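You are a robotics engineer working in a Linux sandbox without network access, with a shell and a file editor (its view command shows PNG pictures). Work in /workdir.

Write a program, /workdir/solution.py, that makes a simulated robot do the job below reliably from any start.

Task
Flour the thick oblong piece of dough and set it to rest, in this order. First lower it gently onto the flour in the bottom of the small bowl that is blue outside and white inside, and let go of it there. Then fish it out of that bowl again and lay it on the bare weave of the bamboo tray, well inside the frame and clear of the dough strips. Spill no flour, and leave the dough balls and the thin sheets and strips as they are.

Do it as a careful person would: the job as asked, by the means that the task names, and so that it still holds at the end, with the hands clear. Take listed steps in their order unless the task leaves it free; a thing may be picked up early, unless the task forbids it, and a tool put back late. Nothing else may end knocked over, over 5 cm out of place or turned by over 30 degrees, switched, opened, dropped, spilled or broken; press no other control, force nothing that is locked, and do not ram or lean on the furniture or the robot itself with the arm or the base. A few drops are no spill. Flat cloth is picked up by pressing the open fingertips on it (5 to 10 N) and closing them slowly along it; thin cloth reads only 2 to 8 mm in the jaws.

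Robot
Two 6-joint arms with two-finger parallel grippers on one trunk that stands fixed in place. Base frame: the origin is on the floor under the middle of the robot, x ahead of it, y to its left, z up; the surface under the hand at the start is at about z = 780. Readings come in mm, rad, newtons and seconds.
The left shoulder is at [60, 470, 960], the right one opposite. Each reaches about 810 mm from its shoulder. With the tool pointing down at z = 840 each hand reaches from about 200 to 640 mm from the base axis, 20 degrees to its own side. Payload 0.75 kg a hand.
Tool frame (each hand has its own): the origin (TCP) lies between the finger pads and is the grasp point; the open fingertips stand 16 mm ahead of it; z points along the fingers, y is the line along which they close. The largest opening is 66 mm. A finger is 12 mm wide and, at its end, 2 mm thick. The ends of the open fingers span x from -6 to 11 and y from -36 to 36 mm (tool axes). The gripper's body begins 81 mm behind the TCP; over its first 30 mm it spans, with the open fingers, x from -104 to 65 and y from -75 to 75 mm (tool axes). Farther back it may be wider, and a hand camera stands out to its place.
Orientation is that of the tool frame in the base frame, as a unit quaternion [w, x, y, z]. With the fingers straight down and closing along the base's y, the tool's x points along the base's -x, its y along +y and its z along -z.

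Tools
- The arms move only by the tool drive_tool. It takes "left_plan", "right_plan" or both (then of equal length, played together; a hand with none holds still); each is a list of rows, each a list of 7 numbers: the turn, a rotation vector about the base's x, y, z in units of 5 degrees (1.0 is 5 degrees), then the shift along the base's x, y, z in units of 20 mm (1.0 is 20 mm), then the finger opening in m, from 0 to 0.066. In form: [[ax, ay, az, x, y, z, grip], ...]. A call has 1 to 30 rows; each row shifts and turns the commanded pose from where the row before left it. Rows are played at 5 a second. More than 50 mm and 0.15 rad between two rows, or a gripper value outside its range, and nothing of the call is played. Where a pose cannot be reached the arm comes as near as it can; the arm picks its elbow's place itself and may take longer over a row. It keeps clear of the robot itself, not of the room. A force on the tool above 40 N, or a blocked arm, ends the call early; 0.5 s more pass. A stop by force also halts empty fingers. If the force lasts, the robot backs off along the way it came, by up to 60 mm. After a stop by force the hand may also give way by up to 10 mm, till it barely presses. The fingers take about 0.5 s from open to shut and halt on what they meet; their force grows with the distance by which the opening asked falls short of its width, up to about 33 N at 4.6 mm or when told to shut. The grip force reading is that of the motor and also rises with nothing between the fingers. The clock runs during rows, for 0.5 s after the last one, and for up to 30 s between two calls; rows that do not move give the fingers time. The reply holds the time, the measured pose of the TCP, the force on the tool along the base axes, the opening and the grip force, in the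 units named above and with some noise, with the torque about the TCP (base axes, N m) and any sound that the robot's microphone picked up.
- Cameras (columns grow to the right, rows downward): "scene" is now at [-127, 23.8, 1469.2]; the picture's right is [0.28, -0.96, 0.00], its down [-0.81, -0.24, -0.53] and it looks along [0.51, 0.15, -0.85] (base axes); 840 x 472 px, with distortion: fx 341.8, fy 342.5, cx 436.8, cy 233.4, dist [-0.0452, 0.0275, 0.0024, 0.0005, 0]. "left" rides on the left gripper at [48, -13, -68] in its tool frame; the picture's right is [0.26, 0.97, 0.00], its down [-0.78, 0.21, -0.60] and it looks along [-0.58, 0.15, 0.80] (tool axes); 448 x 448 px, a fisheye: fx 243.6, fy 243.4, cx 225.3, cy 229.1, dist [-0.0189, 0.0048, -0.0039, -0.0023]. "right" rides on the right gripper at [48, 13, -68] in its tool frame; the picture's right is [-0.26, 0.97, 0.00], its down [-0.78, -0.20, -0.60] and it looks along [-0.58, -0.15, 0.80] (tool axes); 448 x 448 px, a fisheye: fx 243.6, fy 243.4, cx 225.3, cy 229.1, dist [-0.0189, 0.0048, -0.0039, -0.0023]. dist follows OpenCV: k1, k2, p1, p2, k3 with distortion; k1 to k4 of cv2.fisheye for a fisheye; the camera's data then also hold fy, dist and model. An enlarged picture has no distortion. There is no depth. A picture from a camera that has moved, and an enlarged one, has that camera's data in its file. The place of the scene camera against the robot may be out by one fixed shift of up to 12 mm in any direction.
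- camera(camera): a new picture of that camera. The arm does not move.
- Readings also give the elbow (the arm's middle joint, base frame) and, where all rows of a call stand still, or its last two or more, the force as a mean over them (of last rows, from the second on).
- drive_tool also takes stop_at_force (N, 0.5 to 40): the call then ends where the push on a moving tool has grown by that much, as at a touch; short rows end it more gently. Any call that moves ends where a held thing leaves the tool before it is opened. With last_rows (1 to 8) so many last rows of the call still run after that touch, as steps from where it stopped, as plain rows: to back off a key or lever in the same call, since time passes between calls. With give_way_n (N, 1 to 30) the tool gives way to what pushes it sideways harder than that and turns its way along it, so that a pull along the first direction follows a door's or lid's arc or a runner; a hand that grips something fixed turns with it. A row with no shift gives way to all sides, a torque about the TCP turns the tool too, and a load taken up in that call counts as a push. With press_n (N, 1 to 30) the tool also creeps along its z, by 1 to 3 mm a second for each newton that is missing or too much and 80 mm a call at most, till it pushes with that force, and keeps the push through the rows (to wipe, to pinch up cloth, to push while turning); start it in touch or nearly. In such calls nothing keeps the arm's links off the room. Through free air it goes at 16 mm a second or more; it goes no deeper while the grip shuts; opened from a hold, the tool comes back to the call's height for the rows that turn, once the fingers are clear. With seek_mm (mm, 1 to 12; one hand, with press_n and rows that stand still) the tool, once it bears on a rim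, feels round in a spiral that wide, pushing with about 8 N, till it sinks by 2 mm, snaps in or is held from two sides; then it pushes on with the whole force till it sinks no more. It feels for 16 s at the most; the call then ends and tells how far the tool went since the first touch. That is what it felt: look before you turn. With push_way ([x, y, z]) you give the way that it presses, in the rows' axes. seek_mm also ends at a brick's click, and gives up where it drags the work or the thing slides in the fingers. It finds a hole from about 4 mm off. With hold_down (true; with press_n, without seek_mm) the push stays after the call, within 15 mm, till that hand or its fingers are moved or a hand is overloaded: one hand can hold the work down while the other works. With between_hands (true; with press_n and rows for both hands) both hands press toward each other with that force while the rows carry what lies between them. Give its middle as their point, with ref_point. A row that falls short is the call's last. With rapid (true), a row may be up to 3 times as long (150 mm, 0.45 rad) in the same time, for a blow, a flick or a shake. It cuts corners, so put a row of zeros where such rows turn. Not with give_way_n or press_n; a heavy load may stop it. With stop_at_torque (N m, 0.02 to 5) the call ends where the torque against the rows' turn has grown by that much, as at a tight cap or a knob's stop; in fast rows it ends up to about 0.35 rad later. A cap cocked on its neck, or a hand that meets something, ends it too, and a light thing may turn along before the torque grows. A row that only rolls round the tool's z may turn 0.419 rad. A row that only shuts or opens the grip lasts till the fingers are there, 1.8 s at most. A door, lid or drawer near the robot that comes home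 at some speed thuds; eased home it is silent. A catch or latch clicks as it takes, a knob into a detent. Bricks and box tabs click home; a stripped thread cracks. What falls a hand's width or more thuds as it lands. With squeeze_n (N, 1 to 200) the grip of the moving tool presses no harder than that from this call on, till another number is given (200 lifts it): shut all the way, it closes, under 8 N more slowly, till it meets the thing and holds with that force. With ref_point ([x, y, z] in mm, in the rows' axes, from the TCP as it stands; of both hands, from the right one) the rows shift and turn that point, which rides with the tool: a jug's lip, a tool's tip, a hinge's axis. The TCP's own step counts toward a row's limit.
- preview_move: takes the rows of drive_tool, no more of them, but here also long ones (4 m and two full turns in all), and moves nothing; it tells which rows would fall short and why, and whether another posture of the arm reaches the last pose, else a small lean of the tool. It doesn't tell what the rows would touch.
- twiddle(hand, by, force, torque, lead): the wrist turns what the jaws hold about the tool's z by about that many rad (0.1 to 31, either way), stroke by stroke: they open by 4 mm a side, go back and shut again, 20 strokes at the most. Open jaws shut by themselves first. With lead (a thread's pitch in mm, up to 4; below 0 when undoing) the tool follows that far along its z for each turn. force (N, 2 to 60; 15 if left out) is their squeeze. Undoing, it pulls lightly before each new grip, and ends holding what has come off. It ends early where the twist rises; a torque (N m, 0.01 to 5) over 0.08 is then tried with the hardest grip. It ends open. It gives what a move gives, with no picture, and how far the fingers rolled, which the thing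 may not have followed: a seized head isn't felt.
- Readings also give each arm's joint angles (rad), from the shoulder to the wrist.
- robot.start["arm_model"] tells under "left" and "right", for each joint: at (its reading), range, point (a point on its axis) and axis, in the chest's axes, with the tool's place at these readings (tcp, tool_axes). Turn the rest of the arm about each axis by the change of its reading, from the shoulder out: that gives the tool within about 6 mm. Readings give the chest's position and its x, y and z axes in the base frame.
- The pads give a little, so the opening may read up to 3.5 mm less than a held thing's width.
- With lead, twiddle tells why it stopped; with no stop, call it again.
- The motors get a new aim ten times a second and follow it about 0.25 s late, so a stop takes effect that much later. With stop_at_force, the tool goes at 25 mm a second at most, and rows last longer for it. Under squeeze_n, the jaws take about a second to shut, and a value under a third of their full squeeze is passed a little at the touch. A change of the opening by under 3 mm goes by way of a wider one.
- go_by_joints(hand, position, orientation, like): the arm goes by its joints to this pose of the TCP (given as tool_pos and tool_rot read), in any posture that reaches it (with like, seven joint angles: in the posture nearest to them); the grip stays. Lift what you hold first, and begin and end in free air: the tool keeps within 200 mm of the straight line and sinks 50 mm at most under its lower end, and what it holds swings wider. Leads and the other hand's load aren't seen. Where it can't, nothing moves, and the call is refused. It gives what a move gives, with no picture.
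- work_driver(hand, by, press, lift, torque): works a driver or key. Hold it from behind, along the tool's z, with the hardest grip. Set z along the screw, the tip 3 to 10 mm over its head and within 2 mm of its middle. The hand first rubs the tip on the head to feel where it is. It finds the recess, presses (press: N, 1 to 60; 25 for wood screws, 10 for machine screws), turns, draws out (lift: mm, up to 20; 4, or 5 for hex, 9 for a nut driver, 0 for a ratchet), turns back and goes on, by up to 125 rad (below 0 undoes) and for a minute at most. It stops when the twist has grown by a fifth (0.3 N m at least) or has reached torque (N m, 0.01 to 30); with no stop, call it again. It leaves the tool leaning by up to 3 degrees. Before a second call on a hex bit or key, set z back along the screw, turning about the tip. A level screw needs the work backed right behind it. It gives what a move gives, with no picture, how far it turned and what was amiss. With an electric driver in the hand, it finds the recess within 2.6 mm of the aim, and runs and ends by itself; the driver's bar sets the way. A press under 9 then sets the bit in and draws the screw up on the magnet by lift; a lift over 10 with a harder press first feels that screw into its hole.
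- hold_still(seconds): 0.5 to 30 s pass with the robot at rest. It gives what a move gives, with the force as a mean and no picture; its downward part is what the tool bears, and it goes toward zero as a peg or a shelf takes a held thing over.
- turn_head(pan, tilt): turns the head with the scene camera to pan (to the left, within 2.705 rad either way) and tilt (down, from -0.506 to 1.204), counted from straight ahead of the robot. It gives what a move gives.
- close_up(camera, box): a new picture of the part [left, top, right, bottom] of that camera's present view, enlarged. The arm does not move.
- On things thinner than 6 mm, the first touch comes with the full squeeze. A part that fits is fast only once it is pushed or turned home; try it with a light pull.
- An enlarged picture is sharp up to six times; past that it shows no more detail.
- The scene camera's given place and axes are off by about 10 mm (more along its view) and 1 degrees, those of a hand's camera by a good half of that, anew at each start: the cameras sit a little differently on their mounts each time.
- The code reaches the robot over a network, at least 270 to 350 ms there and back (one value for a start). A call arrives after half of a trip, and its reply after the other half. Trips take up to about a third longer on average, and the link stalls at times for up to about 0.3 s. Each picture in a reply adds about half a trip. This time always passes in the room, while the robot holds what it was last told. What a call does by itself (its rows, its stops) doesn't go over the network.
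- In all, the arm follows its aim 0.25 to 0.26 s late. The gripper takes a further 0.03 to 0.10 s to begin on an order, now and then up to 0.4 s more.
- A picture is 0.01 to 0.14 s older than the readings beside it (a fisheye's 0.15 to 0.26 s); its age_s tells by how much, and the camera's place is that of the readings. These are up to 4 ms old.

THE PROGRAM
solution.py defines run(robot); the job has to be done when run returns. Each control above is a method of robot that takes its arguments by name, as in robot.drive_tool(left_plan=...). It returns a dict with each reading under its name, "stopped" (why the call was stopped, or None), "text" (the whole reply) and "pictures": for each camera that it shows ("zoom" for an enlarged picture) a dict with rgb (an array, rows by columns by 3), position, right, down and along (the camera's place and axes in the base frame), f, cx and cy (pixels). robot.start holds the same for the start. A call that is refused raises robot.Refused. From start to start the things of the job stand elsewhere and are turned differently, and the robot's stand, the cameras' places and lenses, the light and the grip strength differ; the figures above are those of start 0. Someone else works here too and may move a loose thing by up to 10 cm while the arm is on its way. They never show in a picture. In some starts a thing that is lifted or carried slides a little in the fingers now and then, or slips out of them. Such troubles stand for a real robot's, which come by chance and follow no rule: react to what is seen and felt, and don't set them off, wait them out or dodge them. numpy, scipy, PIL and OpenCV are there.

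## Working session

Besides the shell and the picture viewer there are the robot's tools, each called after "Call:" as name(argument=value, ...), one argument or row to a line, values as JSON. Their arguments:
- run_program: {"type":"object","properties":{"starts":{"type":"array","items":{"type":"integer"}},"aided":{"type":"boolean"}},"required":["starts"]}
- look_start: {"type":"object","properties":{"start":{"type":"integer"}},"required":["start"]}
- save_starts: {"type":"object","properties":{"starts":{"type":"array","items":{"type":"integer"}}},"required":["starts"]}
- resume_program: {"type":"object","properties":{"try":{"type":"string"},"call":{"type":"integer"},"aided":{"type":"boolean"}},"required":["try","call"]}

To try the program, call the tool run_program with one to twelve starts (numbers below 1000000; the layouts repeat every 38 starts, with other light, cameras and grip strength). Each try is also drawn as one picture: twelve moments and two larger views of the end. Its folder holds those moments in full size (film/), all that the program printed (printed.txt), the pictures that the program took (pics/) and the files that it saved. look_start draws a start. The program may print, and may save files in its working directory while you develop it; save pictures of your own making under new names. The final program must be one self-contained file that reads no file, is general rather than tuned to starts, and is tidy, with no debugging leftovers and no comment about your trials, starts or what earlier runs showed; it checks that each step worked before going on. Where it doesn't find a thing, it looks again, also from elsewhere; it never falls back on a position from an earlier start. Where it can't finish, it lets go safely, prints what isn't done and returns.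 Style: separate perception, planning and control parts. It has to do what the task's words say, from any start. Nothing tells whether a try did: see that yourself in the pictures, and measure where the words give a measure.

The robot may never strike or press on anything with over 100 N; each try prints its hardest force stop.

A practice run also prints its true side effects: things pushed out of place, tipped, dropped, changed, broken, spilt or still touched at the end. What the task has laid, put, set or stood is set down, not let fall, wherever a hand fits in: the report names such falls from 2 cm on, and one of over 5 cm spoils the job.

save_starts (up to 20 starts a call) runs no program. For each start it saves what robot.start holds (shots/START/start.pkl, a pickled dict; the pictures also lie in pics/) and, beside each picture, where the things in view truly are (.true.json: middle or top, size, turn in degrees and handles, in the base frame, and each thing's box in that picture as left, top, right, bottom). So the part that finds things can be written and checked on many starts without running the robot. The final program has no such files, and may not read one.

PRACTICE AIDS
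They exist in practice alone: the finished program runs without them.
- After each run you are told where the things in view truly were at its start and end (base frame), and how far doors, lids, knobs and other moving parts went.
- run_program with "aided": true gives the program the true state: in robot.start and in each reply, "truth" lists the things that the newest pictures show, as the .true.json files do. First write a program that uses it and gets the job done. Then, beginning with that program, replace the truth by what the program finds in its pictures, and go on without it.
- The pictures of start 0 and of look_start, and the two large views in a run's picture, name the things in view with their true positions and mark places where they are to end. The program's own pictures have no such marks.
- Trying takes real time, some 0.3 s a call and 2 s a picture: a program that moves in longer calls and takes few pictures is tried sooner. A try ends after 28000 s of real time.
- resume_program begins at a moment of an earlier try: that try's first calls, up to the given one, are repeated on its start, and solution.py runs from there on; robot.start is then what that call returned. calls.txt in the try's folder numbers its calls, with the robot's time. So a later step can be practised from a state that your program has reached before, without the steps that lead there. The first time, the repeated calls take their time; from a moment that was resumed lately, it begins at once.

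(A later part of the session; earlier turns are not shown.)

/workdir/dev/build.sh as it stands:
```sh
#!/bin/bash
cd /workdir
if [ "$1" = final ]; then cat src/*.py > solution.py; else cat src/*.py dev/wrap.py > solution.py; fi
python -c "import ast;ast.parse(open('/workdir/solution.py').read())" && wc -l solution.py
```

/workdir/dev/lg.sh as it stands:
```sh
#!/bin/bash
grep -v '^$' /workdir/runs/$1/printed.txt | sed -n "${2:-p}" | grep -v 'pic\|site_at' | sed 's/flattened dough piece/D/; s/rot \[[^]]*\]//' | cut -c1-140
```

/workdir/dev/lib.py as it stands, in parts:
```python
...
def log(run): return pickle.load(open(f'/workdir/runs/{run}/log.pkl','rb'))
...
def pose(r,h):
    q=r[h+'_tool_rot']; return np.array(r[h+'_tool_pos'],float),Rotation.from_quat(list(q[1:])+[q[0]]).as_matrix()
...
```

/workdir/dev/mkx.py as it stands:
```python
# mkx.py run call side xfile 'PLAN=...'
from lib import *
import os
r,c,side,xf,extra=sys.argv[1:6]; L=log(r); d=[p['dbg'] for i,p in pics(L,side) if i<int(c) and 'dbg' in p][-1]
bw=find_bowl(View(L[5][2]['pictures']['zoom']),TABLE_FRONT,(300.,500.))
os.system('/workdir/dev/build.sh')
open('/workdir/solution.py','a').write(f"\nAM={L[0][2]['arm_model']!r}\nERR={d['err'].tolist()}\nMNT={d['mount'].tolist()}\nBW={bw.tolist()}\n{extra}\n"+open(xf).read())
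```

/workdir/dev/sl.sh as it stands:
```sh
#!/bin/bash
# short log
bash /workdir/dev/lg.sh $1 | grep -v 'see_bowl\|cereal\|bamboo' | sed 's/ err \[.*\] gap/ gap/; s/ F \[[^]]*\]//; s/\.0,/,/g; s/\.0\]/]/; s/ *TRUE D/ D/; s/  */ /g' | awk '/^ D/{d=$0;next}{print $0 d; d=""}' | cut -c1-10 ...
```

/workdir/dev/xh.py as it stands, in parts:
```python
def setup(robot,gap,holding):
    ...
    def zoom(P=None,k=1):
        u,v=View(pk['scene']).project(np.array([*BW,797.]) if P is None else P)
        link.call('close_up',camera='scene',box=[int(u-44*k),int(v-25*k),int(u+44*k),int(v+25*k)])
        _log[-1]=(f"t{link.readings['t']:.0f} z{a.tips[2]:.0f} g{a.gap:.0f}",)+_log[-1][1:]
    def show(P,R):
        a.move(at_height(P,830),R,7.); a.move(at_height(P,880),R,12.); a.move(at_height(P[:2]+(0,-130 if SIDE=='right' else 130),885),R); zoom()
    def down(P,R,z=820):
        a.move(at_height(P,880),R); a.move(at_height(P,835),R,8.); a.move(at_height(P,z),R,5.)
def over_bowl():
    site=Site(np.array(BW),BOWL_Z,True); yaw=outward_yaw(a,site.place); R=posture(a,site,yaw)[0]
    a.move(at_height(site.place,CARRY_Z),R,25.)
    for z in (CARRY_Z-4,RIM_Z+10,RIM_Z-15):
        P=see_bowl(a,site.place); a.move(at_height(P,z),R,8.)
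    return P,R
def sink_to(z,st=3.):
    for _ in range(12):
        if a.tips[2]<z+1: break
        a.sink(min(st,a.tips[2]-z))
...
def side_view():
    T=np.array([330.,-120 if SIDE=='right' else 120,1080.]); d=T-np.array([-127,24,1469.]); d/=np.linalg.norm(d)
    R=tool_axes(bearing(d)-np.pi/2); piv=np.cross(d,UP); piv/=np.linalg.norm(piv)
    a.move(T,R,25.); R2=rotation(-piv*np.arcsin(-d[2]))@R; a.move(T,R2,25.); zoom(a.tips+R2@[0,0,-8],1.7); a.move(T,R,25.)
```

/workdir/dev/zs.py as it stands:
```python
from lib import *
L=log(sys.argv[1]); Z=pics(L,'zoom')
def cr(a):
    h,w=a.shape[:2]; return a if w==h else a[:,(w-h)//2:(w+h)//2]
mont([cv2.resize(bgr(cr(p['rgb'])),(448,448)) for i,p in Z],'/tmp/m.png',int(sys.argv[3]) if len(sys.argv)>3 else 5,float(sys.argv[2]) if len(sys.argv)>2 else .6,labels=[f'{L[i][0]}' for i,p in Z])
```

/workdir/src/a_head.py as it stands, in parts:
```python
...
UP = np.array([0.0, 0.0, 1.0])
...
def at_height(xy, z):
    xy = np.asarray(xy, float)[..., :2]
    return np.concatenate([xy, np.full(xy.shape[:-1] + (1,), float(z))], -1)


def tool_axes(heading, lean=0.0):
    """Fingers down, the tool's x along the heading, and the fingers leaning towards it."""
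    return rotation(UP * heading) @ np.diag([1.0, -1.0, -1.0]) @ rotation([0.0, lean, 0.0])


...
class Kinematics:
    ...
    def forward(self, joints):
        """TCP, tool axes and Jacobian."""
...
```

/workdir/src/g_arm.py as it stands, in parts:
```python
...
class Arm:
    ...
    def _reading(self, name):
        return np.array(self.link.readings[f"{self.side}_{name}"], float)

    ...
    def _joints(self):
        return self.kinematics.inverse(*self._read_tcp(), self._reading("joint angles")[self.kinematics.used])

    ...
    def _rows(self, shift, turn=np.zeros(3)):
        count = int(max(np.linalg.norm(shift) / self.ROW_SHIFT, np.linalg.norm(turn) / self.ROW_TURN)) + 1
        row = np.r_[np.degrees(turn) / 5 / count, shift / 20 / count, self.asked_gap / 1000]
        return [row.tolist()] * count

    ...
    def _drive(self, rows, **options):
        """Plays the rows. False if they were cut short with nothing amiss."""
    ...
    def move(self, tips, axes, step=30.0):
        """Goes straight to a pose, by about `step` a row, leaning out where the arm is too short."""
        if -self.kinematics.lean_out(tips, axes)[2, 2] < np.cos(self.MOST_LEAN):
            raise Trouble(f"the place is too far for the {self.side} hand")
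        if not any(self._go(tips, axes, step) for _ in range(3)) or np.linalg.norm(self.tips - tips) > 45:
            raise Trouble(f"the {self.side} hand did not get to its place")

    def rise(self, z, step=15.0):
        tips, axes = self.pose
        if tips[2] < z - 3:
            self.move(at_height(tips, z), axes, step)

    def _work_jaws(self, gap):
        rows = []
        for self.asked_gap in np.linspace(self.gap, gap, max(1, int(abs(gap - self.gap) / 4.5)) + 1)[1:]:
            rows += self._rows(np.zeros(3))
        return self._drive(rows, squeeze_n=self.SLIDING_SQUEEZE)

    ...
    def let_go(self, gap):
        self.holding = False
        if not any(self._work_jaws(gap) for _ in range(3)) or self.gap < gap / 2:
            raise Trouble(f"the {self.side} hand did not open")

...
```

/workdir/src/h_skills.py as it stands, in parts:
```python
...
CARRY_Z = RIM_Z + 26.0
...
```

Call:
resume_program(
  try="030_start7",
  call=32,
  aided=true,
)

```text
start 7: the program ran to its end; ended at 127 s after 51 calls; force stops 0; side effects: dough piece is still touched; picture: runs/051_start7/film.png
truly, at the start (base frame, mm): flattened dough piece middle [427.0, -165.0, 784.0]; cereal bowl middle [304.0, 57.0, 814.0], turned -105.0 degrees; bamboo tray middle [730.0, 473.0, 796.0], turned -90.0 degrees; floury dough bowl middle [608.0, 108.0, 827.0], turned -90.0 degrees; dough lump middle [616.0, 124.0, 827.0]; purple spatula middle [522.0, -246.0, 784.0], turned -151.0 degrees
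truly, at the end (base frame, mm): flattened dough piece middle [330.0, -133.0, 1078.0]; cereal bowl middle [304.0, 57.0, 814.0], turned -104.0 degrees; bamboo tray middle [730.0, 473.0, 796.0], turned -90.0 degrees; purple spatula middle [522.0, -246.0, 784.0], turned -151.0 degrees; pasta machine crank middle [503.0, -445.0, 871.0], turned to -0.0 degrees (shut 0.0, open 360.0)
truly, parts that move: pasta machine crank turns from 0 (shut) to 360 (open) degrees: -0 at the start, -0 to -0 on the way, -0 at the end; plain roller turns from 0 (shut) to 360 (open) degrees: -0 at the start, -0 to -0 on the way, -0 at the end; thickness dial turns from 0 (shut) to 270 (open) degrees: 45 at the start, 45 to 45 on the way, 45 at the end; right wide noodle roller turns from 0 (shut) to 360 (open) degrees: 0 at the start, 0 to 0 on the way, 0 at the end
```

```bash
cd /workdir/dev; python zs.py 051_start7 .6 5; bash sl.sh 051_start7
```

```text
 STOP stopped in row 11 (right hand): the held thing left the tool; the commanded pose is now th D [
soft grip [ 424.5 -154.7 782. ] 10.5 2.8 D [424, -166, 788] 804.0
[6] t60 r [ 424.1 -154.2 817.6] gap 10.4 2.0 D [425, -166, 822] 841.0
[7] t62 r [ 425.3 -152.9 874.7] gap 10.4 2.7 D [426, -165, 878] 898.0
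[8] t65 r [ 332.4 -115.5 1087.5] gap 10.4 1.8 D [332, -128, 1091] 1111.0
[9] t68 r [ 334.9 -121.9 1073.8] gap 10.2 1.4 D [339, -136, 1078] 1095.0
[11] t71 r [ 327.7 -119.3 1081.3] gap 10.2 1.8 D [328, -132, 1085] 1105.0
[12] t74 r [304.3 55.9 867.8] gap 10.2 1.6 D [304, 43, 871] 891.0
[14] t76 r [303. 68.7 868.1] gap 10.2 1.8 D [303, 56, 871] 891.0
[16] t78 r [302.1 63.8 857.7] gap 10.2 1.1 D [302, 51, 861] 881.0
[18] t80 r [300.7 64. 829.5] gap 10.2 1.3 D [301, 52, 833] 853.0
[19] t82 r [299.8 64.1 813.4] gap 10.2 2.2 D [300, 52, 817] 837.0
[21] t83 sink [3.] [300.1 64.9 811.9] gap 10.2 1.8 D [300, 53, 815] 835.0
[22] t84 sink [3.] [300.2 65.1 808.3] gap 10.2 2.1 D [300, 53, 812] 832.0
[23] t86 sink [2.3] [300.3 65.8 807.1] gap 10.2 1.8
[24] t87 sink [1.1] [300.1 65.1 804.3] gap 10.2 1.2 D [300, 53, 810] 828.0
[26] t89 let_go [30] [299.6 63.4 799.4] gap 30.2 0.1 D [301, 54, 801] 817.0
[28] t92 r [301. 67.2 829.9] gap 30.2 0.0
[29] t94 r [301.7 63. 875.9] gap 30.2 0.2
[30] t96 r [303. -58.2 896.1] gap 30.2 0.1
[32] t98 r [298. 67. 876.2] gap 30.2 0.0
[33] t100 r [304. 65.5 833.1] gap 30.2 0.0
[34] t102 r [301.3 65.5 812.5] gap 30.2 0.0
[35] t103 sink [3.] [301.9 67.3 812.4] gap 30.2 0.0
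[36] t104 sink [3.] [301.8 67.2 809.7] gap 30.2 0.1
[37] t105 sink [3.] [302. 67.6 807.2] gap 30.2 0.1
[38] t106 sink [3.] [301.4 66.9 803.2] gap 30.2 0.0
 STOP stopped in row 2 (right hand): the held thing left the tool; the commanded pose is now the
soft grip [300.1 66.3 799. ] 4.5 2.4
[44] t115 r [302.3 67.2 825.4] gap 4.5 3.1 D [303, 55, 824] 848.0
[45] t117 r [300.4 68.6 877.7] gap 4.5 2.8 D [301, 56, 875] 901.0
[46] t119 r [304.6 -58.1 898.9] gap 4.5 2.7 D [304, -71, 896] 922.0
[48] t122 r [ 332.4 -118. 1088.4] gap 4.5 3.0 D [332, -130, 1086] 1111.0
[49] t124 r [ 329.9 -118.6 1073.8] gap 4.5 2.6 D [331, -132, 1073] 1093.0
[51] t127 r [ 329.4 -119.9 1080. ] gap 4.5 2.6 D [329, -133, 1078] 1103.0
```

View /tmp/m.png

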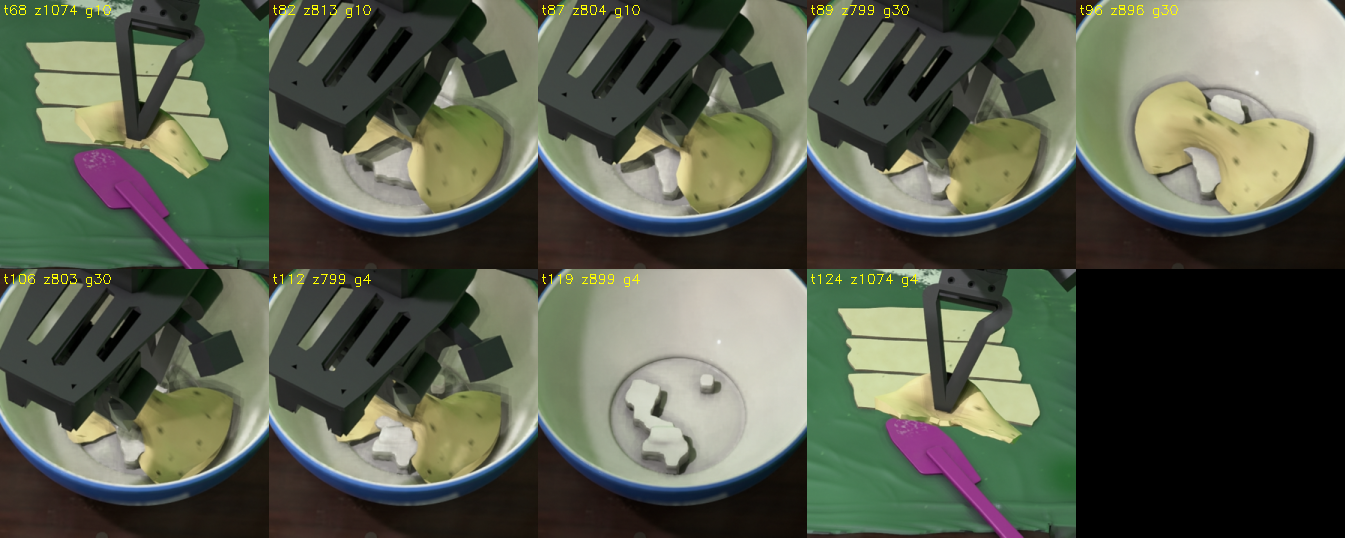

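```bash
cd /workdir/dev; python - <<'EOF'
from lib import *
L=log('051_start7')
for i in list(range(3,6))+list(range(38,44)):
    n,k,r=L[i]
    if 'right_tool_pos' in r: print(i,n,len(k.get('right_plan',[])),r['right_tool_pos'],r['right_finger_gap'],r['right_finger_force'],(r['stopped'] or '')[:30])
EOF
cat >> xh.py <<'EOF'
def relax():
    ahead=a.kinematics.forward(a._joints())[2]@a.lead; a.lead=np.zeros(6)
    a._drive(a._rows(-ahead[:3],-ahead[3:]/200)); print('relax',ahead[:3],a.tips)
def pinch(g):
    for _ in range(3):
        if a.gap<g+1.5 or a._work_jaws(g): break
    a.asked_gap=g; print('pinch',a.tips,a.gap,a._reading('finger_force'))
EOF
cat xh.py > x12.py; cat >> x12.py <<'EOF'
def _run(robot):
    setup(robot,65,False)
    pinch(GS[0]); R=a.pose[1]
    a.move(at_height(a.tips,822),R,7.); a.rise(CARRY_Z,12.); zoom()
    P,R=over_bowl()
    for n,g in enumerate(GS[1:]):
        if n: down(P,R,812)
        else: a.move(at_height(P,812),R,5.)
        sink_to(ZR); relax(); a.let_go(34); show(P,R); a.asked_gap=66; a.move(at_height(P,880),R); a.asked_gap=34; a.move(at_height(P,835),R,8.); a.move(at_height(P,810),R,5.)
        sink_to(ZG); zoom(); relax(); pinch(g); show(P,R)
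    side_view()
EOF
python mkx.py 030_start7 32 right x12.py 'SIDE="right";GS=(9.5,8.3,7.1,6);ZR=801;ZG=797'
```

```text
3 drive_tool 11 [423.1, -154.3, 795.8] 14.3 0.0 stopped in row 11 (right hand)
4 hold_still 0 [423.0, -154.3, 795.8] 14.4 0.1 
5 drive_tool 2 [424.1, -154.9, 795.9] 10.5 2.8 
38 drive_tool 1 [301.2, 66.4, 817.1] 30.2 0.0 
40 drive_tool 4 [300.4, 65.1, 813.4] 13.4 0.0 
41 drive_tool 2 [300.0, 65.7, 812.9] 4.4 5.1 stopped in row 2 (right hand):
42 hold_still 0 [300.0, 65.8, 812.9] 4.5 2.4 
1304 solution.py
```

Call:
resume_program(
  try="030_start7",
  call=32,
  aided=true,
)

```text
start 7: the program ran to its end; ended at 210 s after 97 calls; force stops 0; side effects: dough piece is still touched; something was spilt; picture: runs/052_start7/film.png
truly, at the start (base frame, mm): flattened dough piece middle [427.0, -165.0, 784.0]; cereal bowl middle [304.0, 57.0, 814.0], turned -105.0 degrees; bamboo tray middle [730.0, 473.0, 796.0], turned -90.0 degrees; floury dough bowl middle [608.0, 108.0, 827.0], turned -90.0 degrees; dough lump middle [616.0, 124.0, 827.0]; purple spatula middle [522.0, -246.0, 784.0], turned -151.0 degrees
truly, at the end (base frame, mm): flattened dough piece middle [331.0, -123.0, 1086.0]; cereal bowl middle [304.0, 57.0, 814.0], turned -105.0 degrees; bamboo tray middle [730.0, 473.0, 796.0], turned -90.0 degrees; purple spatula middle [522.0, -246.0, 784.0], turned -150.0 degrees; pasta machine crank middle [503.0, -445.0, 871.0], turned to -0.0 degrees (shut 0.0, open 360.0)
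truly, parts that move: pasta machine crank turns from 0 (shut) to 360 (open) degrees: -0 at the start, -0 to -0 on the way, -0 at the end; plain roller turns from 0 (shut) to 360 (open) degrees: -0 at the start, -0 to -0 on the way, -0 at the end; thickness dial turns from 0 (shut) to 270 (open) degrees: 45 at the start, 45 to 45 on the way, 45 at the end; right wide noodle roller turns from 0 (shut) to 360 (open) degrees: 0 at the start, 0 to 0 on the way, 0 at the end
```

```bash
cd /workdir/dev; python zs.py 052_start7 .55 6; bash sl.sh 052_start7 | grep -v 'sink\|gap 3[34].* 0\.[012]$\|gap 6[56]'
```

```text
 STOP stopped in row 12 (right hand): the held thing left the tool; the commanded pose is now th D [
pinch [ 423.2 -153.8 782. ] 7.0 4.6 D [424, -166, 788] 804.0
[5] t65 r [ 423.5 -154. 818. ] gap 9.0 0.5 D [424, -166, 822] 842.0
[6] t67 r [ 424.3 -153. 873.8] gap 9.0 0.3 D [425, -165, 877] 897.0
[8] t70 r [308.9 61.2 871.2] gap 9.0 1.2 D [309, 49, 874] 895.0
[10] t72 r [303.2 65.2 864.9] gap 9.0 0.8 D [303, 53, 868] 889.0
[12] t74 r [300.9 67.2 858.3] gap 9.0 0.5 D [301, 55, 861] 882.0
[14] t76 r [304.2 67.8 838.2] gap 9.0 0.9 D [304, 55, 841] 862.0
[15] t78 r [299.4 61. 806.7] gap 9.0 1.2 D [299, 49, 812] 831.0
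relax [-2.5 -0.9 -9.6] [298.9 60.2 799.4]
[19] t84 let_go [34] [299.6 59.9 799.4] gap 34.5 0.1 D [299, 49, 800] 815.0
relax [ 0.3 0.2 -9.5] [298.5 60.1 796. ]
pinch [298.3 60.9 796.2] 7.3 2.8
[34] t107 r [301.3 66.5 824.5] gap 8.2 1.5 D [302, 55, 825] 843.0
[35] t108 r [301.3 68.4 878.7] gap 8.2 1.5 D [302, 56, 878] 897.0
[36] t110 r [304.5 -60.2 897.2] gap 8.2 1.6 D [304, -71, 896] 915.0
[38] t113 r [299.1 66. 874.1] gap 8.2 0.8 D [300, 54, 873] 892.0
[39] t115 r [304.2 69.3 837.5] gap 8.2 1.5 D [305, 58, 837] 856.0
[40] t117 r [300.8 67.9 815.3] gap 8.2 1.6 D [301, 56, 815] 834.0
relax [ -1.9 -0.2 -11.1] [300.3 67.8 800.6]
[47] t126 let_go [34] [300.7 67.9 800.1] gap 34.2 0.0 D [301, 56, 800] 816.0
relax [-2.3 1.3 -9.6] [300.2 65. 796. ]
pinch [300.5 64.2 795.2] 7.4 1.2 D [302, 55, 802] 819.0
[62] t149 r [300. 67. 824.7] gap 7.4 1.4 D [302, 58, 829] 848.0
[63] t151 r [302.3 67.9 878.1] gap 7.4 1.7 D [304, 58, 882] 901.0
[64] t153 r [301.1 -59.6 897.4] gap 7.4 1.3 D [302, -69, 901] 920.0
[66] t156 r [301.6 66.7 876.4] gap 7.4 1.1 D [304, 57, 880] 899.0
[67] t158 r [301.4 67. 835.8] gap 7.4 1.3 D [304, 58, 839] 859.0
[68] t160 r [300.2 64.1 809.4] gap 7.4 1.6 D [302, 55, 814] 833.0
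relax [-0.6 0.6 -9.6] [299.3 65.1 794.5] D [302, 56, 801] 818.0
relax [ 0.1 0.3 -9.6] [298.9 58.2 790.9]
pinch [296.7 59.9 792.5] 3.1 18.0 D [301, 56, 803] 821.0
[90] t198 r [302. 66.7 824.2] gap 6.0 1.4 D [306, 62, 832] 852.0
[91] t200 r [300.7 66.5 876. ] gap 6.0 1.3 D [305, 61, 883] 904.0
[92] t202 r [305.9 -61. 898.4] gap 5.9 1.3 D [309, -66, 906] 926.0
[94] t205 r [ 334.5 -117.5 1081.9] gap 5.9 1.3 D [337, -122, 1089] 1110.0
[95] t207 r [ 332.1 -117.8 1070.6] gap 5.9 0.8 D [342, -124, 1077] 1095.0
[97] t210 r [ 328.6 -118.3 1080. ] gap 5.9 1.3 D [332, -123, 1087] 1108.0
```

View /tmp/m.png

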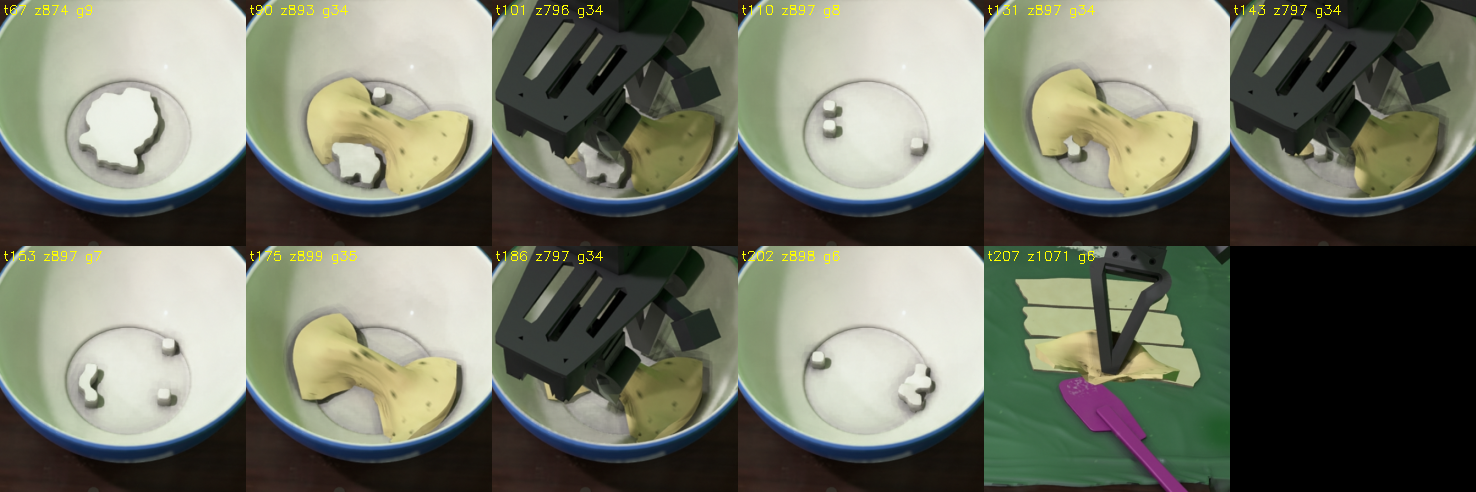

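```bash
cd /workdir/dev; sed -n '62,65p' ../runs/051_start7/calls.txt; cat >> xh.py <<'EOF'
def take_up(k=1.):
    """shift the aim through the play so that the next rise starts at once"""
    q=a._joints(); J=a.kinematics.forward(q)[2]; dq=np.linalg.solve(J,np.r_[0,0,10.,0,0,0])
    lead=k*np.where(np.abs(dq)>0.0008+0.1*a.PLAY,np.sign(dq)*a.PLAY,0.); d=J@(lead-a.lead); a.lead=lead
    return a._rows(d[:3],d[3:]/200)
def lifting_pinch(g0,g1,rise,sq=3.,k=.6):
    rows=take_up(k); a._drive(rows); print('take up',a.tips)
    a._work_jaws(g0); print('near',a.tips,a.gap); zoom(); rows=[]
    gs=np.linspace(g0,g1,4)[1:]
    for a.asked_gap in gs: rows+=a._rows(UP*rise/len(gs))
    a._drive(rows,squeeze_n=sq); print('pinched',a.tips,a.gap,a._reading('finger_force'))
EOF
cat xh.py > x13.py; cat >> x13.py <<'EOF'
def _run(robot):
    setup(robot,30,False); P=np.array([300.5,65.5]); R=tool_axes(np.radians(-115))
    a.asked_gap=66; a.move(at_height(P,880),R); a.asked_gap=32; a.move(at_height(P,835),R,8.); zoom(); a.move(at_height(P,813),R,5.)
    sink_to(ZG); lifting_pinch(*G2); zoom(); show(P,R); side_view()
EOF
python mkx.py 030_start7 32 right x13.py 'SIDE="right";ZG=803;G2=(17,5,8)'
```

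```text
62 95.6 s drive_tool
63 96.0 s close_up
64 98.0 s drive_tool
65 100.2 s drive_tool
1304 solution.py
```

Call:
resume_program(
  try="051_start7",
  call=63,
  aided=true,
)

```text
start 7: the program ran to its end; ended at 127 s after 21 calls; force stops 0; side effects: dough piece is still touched; picture: runs/053_start7/film.png
truly, at the start (base frame, mm): flattened dough piece middle [427.0, -165.0, 784.0]; cereal bowl middle [304.0, 57.0, 814.0], turned -105.0 degrees; bamboo tray middle [730.0, 473.0, 796.0], turned -90.0 degrees; floury dough bowl middle [608.0, 108.0, 827.0], turned -90.0 degrees; dough lump middle [616.0, 124.0, 827.0]; purple spatula middle [522.0, -246.0, 784.0], turned -151.0 degrees
truly, at the end (base frame, mm): flattened dough piece middle [329.0, -130.0, 1075.0]; cereal bowl middle [304.0, 57.0, 814.0], turned -105.0 degrees; bamboo tray middle [730.0, 473.0, 796.0], turned -90.0 degrees; purple spatula middle [522.0, -246.0, 784.0], turned -151.0 degrees; pasta machine crank middle [503.0, -445.0, 871.0], turned to -0.0 degrees (shut 0.0, open 360.0)
truly, parts that move: pasta machine crank turns from 0 (shut) to 360 (open) degrees: -0 at the start, -0 to -0 on the way, -0 at the end; plain roller turns from 0 (shut) to 360 (open) degrees: -0 at the start, -0 to -0 on the way, -0 at the end; thickness dial turns from 0 (shut) to 270 (open) degrees: 45 at the start, 45 to 45 on the way, 45 at the end; right wide noodle roller turns from 0 (shut) to 360 (open) degrees: 0 at the start, 0 to 0 on the way, 0 at the end
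```

```bash
cd /workdir/dev; python zs.py 053_start7 .55 6; bash sl.sh 053_start7 | grep -v 'sink\|gap 3[234].* 0\.[012]$\|gap 6[56]'
```

```text
take up [299.3 63.9 803.4]
near [299.6 63.3 801.1] 17.1
pinched [299.3 62.2 804.7] 6.8 3.5 D [300, 52, 804] 823.0
[14] t114 r [301.8 66.8 829.9] gap 6.6 2.6 D [302, 57, 827] 848.0
[15] t116 r [303.4 71.9 885. ] gap 6.6 2.6 D [305, 62, 880] 902.0
[16] t118 r [304.3 -61.2 899. ] gap 6.5 2.2 D [304, -71, 895] 916.0
[18] t121 r [ 333.5 -116.4 1081.6] gap 6.5 2.1 D [333, -127, 1077] 1100.0
[19] t124 r [ 331.4 -118.4 1071.4] gap 6.5 2.1 D [331, -129, 1070] 1087.0
[21] t126 r [ 328.5 -119.5 1079.8] gap 6.5 2.3 D [329, -130, 1075] 1098.0
```

View /tmp/m.png

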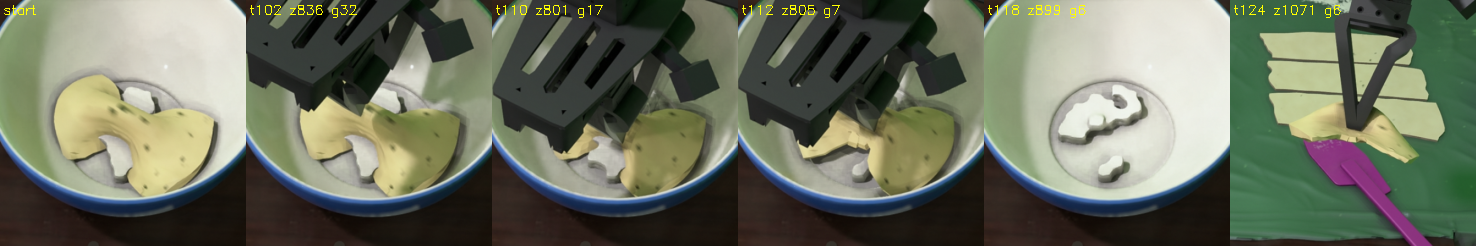

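```bash
cd /workdir/dev; cp -r ../src /tmp/src_030; cat ed.py mock.py build.sh
```

```text
import re
def sub(f,a,b):
    p=f'/workdir/src/{f}.py' if '/' not in f else '/workdir/'+f; s=open(p).read(); assert s.count(a)==1,(f,a,s.count(a)); open(p,'w').write(s.replace(a,b))
def put(f,name,text):
    """replace a def/class by name (any indent)"""
    p=f'/workdir/src/{f}.py'; L=open(p).read().split('\n')
    ix=[i for i,l in enumerate(L) if re.match(rf'\s*(def|class) {name}\b',l)]; assert len(ix)==1,(name,ix)
    i=ix[0]; ind=len(L[i])-len(L[i].lstrip()); j=i+1
    while j<len(L) and (not L[j].strip() or len(L[j])-len(L[j].lstrip())>ind): j+=1
    if text:
        while not L[j-1].strip(): j-=1
    L[i:j]=text.strip('\n').split('\n') if text else []
    open(p,'w').write('\n'.join(L).rstrip('\n')+'\n')
"""Crude offline stand-in: ideal arms, flat scene. usage: mock.py event[,event] [bowlx bowly]"""
import sys,os,io,contextlib,lib
from lib import *
L=log('019_start1'); S=L[0][2]; ZO=L[5][2]['pictures']['zoom']; SC=L[4][2]['pictures']['scene']
TEX=TopView(View(ZO),(600,130),(520,800),789,2.); sc=Scene(View(ZO))
T=TEX.rgb.copy(); wood=np.median(T[bare_table(TEX)],0); T[~TEX.seen]=wood
for c,r in((sc.bowl+(25,5),125),(middle_of(sc.dough(np.array([[60,-470,0]]),None).outline),60)): T[np.linalg.norm(TEX.xy-c,axis=-1)<r]=wood
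TRAY=ndimage.distance_transform_edt(~TEX.mask(cv2.convexHull(np.float32(sc.weave))[:,0]))*2<70
def rays(p):
    v=View(p); h,w=v.rgb.shape[:2]; g=np.stack(np.meshgrid(np.arange(w),np.arange(h)),-1); n=(g-v.centre)/v.focal
    if not v.fisheye: return np.dstack([n,np.ones((h,w))])
    r=np.linalg.norm(n,axis=-1)+1e-9; A=np.linspace(0,1.4,200); a=np.interp(r,v._fisheye_radius(A),A)
    return np.dstack([n*(np.sin(a)/r)[...,None],np.cos(a)])
class M:
    class Refused(Exception): pass
    def __init__(s,ev,bowl):
        s.ev=set(ev); s.bowl=np.array(bowl,float); s.d=np.array([427.,-215,780]); s.yaw=np.pi/2; s.pinched=False; s.held=None; s.tray=np.zeros(2); s.n=0; s.picks=0
        s.P={h:pose(S,h) for h in('left','right')}; s.g={h:66. for h in s.P}; s.start=S
        s.C={h:HandCamera(S['pictures'][h],*s.P[h]) for h in s.P}; s.R={h:rays(S['pictures'][h]) for h in s.P}; s.R['zoom']=rays(ZO)
    def tips(s,h): return s.P[h][0]+s.P[h][1]@TIPS
    def floor(s,p):
        if np.linalg.norm(p[:2]-s.bowl)<70: return 788.5
        return 789. if lookup(TRAY,TEX.pixel(p[:2]-s.tray)[None,None])[0,0]>.5 else 780.
    def fire(s,e,c):
        if e in s.ev and c: s.ev.remove(e); print('  EVENT',e,file=sys.stderr); return True
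    def reply(s,stop=None):
        r={k:v for k,v in S.items() if k not in('pictures','truth')}; s.n+=1; r.update(t=s.n,stopped=stop,text='')
        for h,(p,R) in s.P.items():
            r[h+'_tool_pos']=p.tolist(); r[h+'_tool_rot']=np.roll(Rotation.from_matrix(R).as_quat(),1).tolist(); r[h+'_finger_gap']=max(s.g[h],4. if s.held==h else 0); r[h+'_finger_force']=4.*(s.held==h)
        return r
    def drop(s):
        s.held=None; f=s.floor(s.d); print(f'  released at {s.d.round()} fall {s.d[2]-f:.0f} bowl off {np.linalg.norm(s.d[:2]-s.bowl):.0f}',file=sys.stderr); s.d[2]=f
        if f==788.5: s.d[:2]=s.bowl+np.clip(s.d[:2]-s.bowl,-8,8)
    def drive_tool(s,left_plan=None,right_plan=None,**k):
        h='left' if left_plan else 'right'; rows=left_plan or right_plan; assert 1<=len(rows)<=30; json.dumps(rows)
        for r in rows:
            r=np.array(r); assert np.linalg.norm(r[3:6])*20<=50 and np.radians(np.linalg.norm(r[:3])*5)<=.15 and 0<=r[6]<=.066,r
            p,R=s.P[h]; t0=s.tips(h); h0=split_axes(R)[0]; s.P[h]=(p+r[3:6]*20,rotation(np.radians(r[:3]*5))@R); t=s.tips(h)
            s.P[h][0][2]+=max(0,s.floor(t)-t[2]); t=s.tips(h); g0,s.g[h]=s.g[h],r[6]*1000
            if t[2]<848 and 50<np.linalg.norm(t[:2]-s.bowl)<95: print('  HIT BOWL',t,file=sys.stderr)
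            if s.held==h:
                s.d=s.d+t-t0; s.yaw+=split_axes(s.P[h][1])[0]-h0
                if s.g[h]>12: s.drop()
                elif s.fire('slip1',t[2]>860 and t[1]>-120) or s.fire('slipbowl',t[2]>860 and np.linalg.norm(t[:2]-s.bowl)<20) or s.fire('slip2',t[1]>280) or s.fire('sliptray',t[0]>610 and t[1]>200) or s.fire('sliplow',t[2]>805) or ('slipalways' in s.ev and t[2]>805):
                    s.drop(); return s.reply('stopped: the held thing left the tool')
            elif s.g[h]<12<=g0 and np.linalg.norm(t-s.d)<18 and not s.held: s.held=h; s.pinched=True; s.picks+=1; print('  picked',h,(t-s.d).round(1),file=sys.stderr)
            if s.fire('dough',np.linalg.norm(t-s.d)<150) or s.fire('doughlate',np.linalg.norm(t-s.d)<45): s.d+=(-80,55,0); s.yaw+=.4
            if s.fire('bowl',np.linalg.norm(t[:2]-s.bowl)<150) or s.fire('bowl2',s.held and np.linalg.norm(t[:2]-s.bowl)<150) or s.fire('bowl3',s.picks and h=='left' and np.linalg.norm(t[:2]-s.bowl)<150):
                if not s.held and np.linalg.norm(s.d[:2]-s.bowl)<30: s.d[:2]+=(-10,-99)
                s.bowl+=(-10,-99)
            if s.fire('bowlfar',s.held and np.linalg.norm(t[:2]-s.bowl)<150): s.bowl+=(35,93)
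            if s.fire('tray',s.held and t[1]>250): s.tray+=(-50,80)
            if s.fire('force',s.held and t[2]>860 and t[1]>-150): return s.reply('stopped: the arm is blocked')
        return s.reply()
    def hold_still(s,seconds): assert seconds>=.5; return s.reply()
    def turn_head(s,pan,tilt): return s.reply()
    def render(s,p,pos,ax,R):
        D=R@ax.T; D[...,2]=np.minimum(D[...,2],-1e-3); at=lambda z:pos[:2]+D[...,:2]*((z-pos[2])/D[...,2:])
        q=at(789.); im=lookup(T,TEX.pixel(q)); im[lookup(TRAY,TEX.pixel(q))>.5]=wood; m=lookup(TRAY,TEX.pixel(q-s.tray))>.5; im[m]=lookup(T,TEX.pixel(q-s.tray))[m]
        for z,r in((800,48),(818,61),(832,68),(840,72)): im[np.linalg.norm(at(z)-s.bowl,axis=-1)<r]=(20,50,110)
        rim=np.linalg.norm(at(848.)-s.bowl,axis=-1)<74; im[rim]=(225,222,212)
        q=at(s.d[2]+7)-s.d[:2]; a=np.abs(q@direction(s.yaw)); b=np.abs(q@direction(s.yaw+np.pi/2))
        im[((a<46)&(b<np.clip(a,8,26))) if s.pinched else (a<38)&(b<30.5)]=(225,215,140)
        return dict(p,rgb=im,position=pos.tolist(),right=ax[:,0].tolist(),down=ax[:,1].tolist(),along=ax[:,2].tolist())
    def done(s,p): p['rgb']=np.clip(cv2.GaussianBlur(p['rgb'],(0,0),.7)+np.random.normal(0,1,p['rgb'].shape),0,255).astype(np.uint8); return p
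    def camera(s,camera):
        if camera=='scene': return dict(pictures=dict(scene=SC))
        c=s.C[camera]; p=s.render(S['pictures'][camera],*c.pose(s.tips(camera),s.P[camera][1]),s.R[camera])
        for f in c._both_fingers(c.OUTLINE,s.reply()[camera+'_finger_gap']): cv2.fillPoly(p['rgb'],[np.round(c._pixels(np.concatenate([np.linspace(f[i],f[(i+1)%4],9) for i in range(4)]),np.zeros(6))).astype(np.int32)],(30,30,30))
        return dict(pictures={camera:s.done(p)})
    def close_up(s,camera,box):
        if camera!='scene':
            assert box[2]>box[0] and box[3]>box[1]
            R=s.R[camera]; a,b=R[box[1],box[0]],R[box[3]-1,box[2]-1]; a=a[:2]/a[2]; b=b[:2]/b[2]; f=448/(b-a).max(); c=224-f*(a+b)/2
            p={k:v for k,v in S['pictures'][camera].items() if k not in('fy','dist','model')}; p.update(f=f,cx=c[0],cy=c[1])
            return dict(pictures=dict(zoom=s.done(s.render(p,*s.C[camera].pose(s.tips(camera),s.P[camera][1]),rays(p)))))
        return dict(pictures=dict(zoom=s.done(s.render(ZO,*camera_pose(ZO),s.R['zoom']))))
os.chdir('/tmp'); G={}; exec(open('/workdir/solution.py').read(),G); G['Arm'].PLAY*=.1
for ev in sys.argv[1].split():
    print('##',ev,file=sys.stderr); m=M(ev.split(','),sys.argv[2:4] or (300,90)); out=io.StringIO()
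    with contextlib.redirect_stdout(out): G['run'](m)
    o=out.getvalue(); open('/tmp/mock.txt','w').write(o)
    if 'Traceback' in o: print(o[o.index('Traceback'):].strip()[-900:],file=sys.stderr)
    print(*[l for l in o.split('\n') if l.startswith(('Look','Done','Not'))][-6:],m.n,'calls',sep=' | ',file=sys.stderr)
#!/bin/bash
cd /workdir
if [ "$1" = final ]; then cat src/*.py > solution.py; else cat src/*.py dev/wrap.py > solution.py; fi
python -c "import ast;ast.parse(open('/workdir/solution.py').read())" && wc -l solution.py
```

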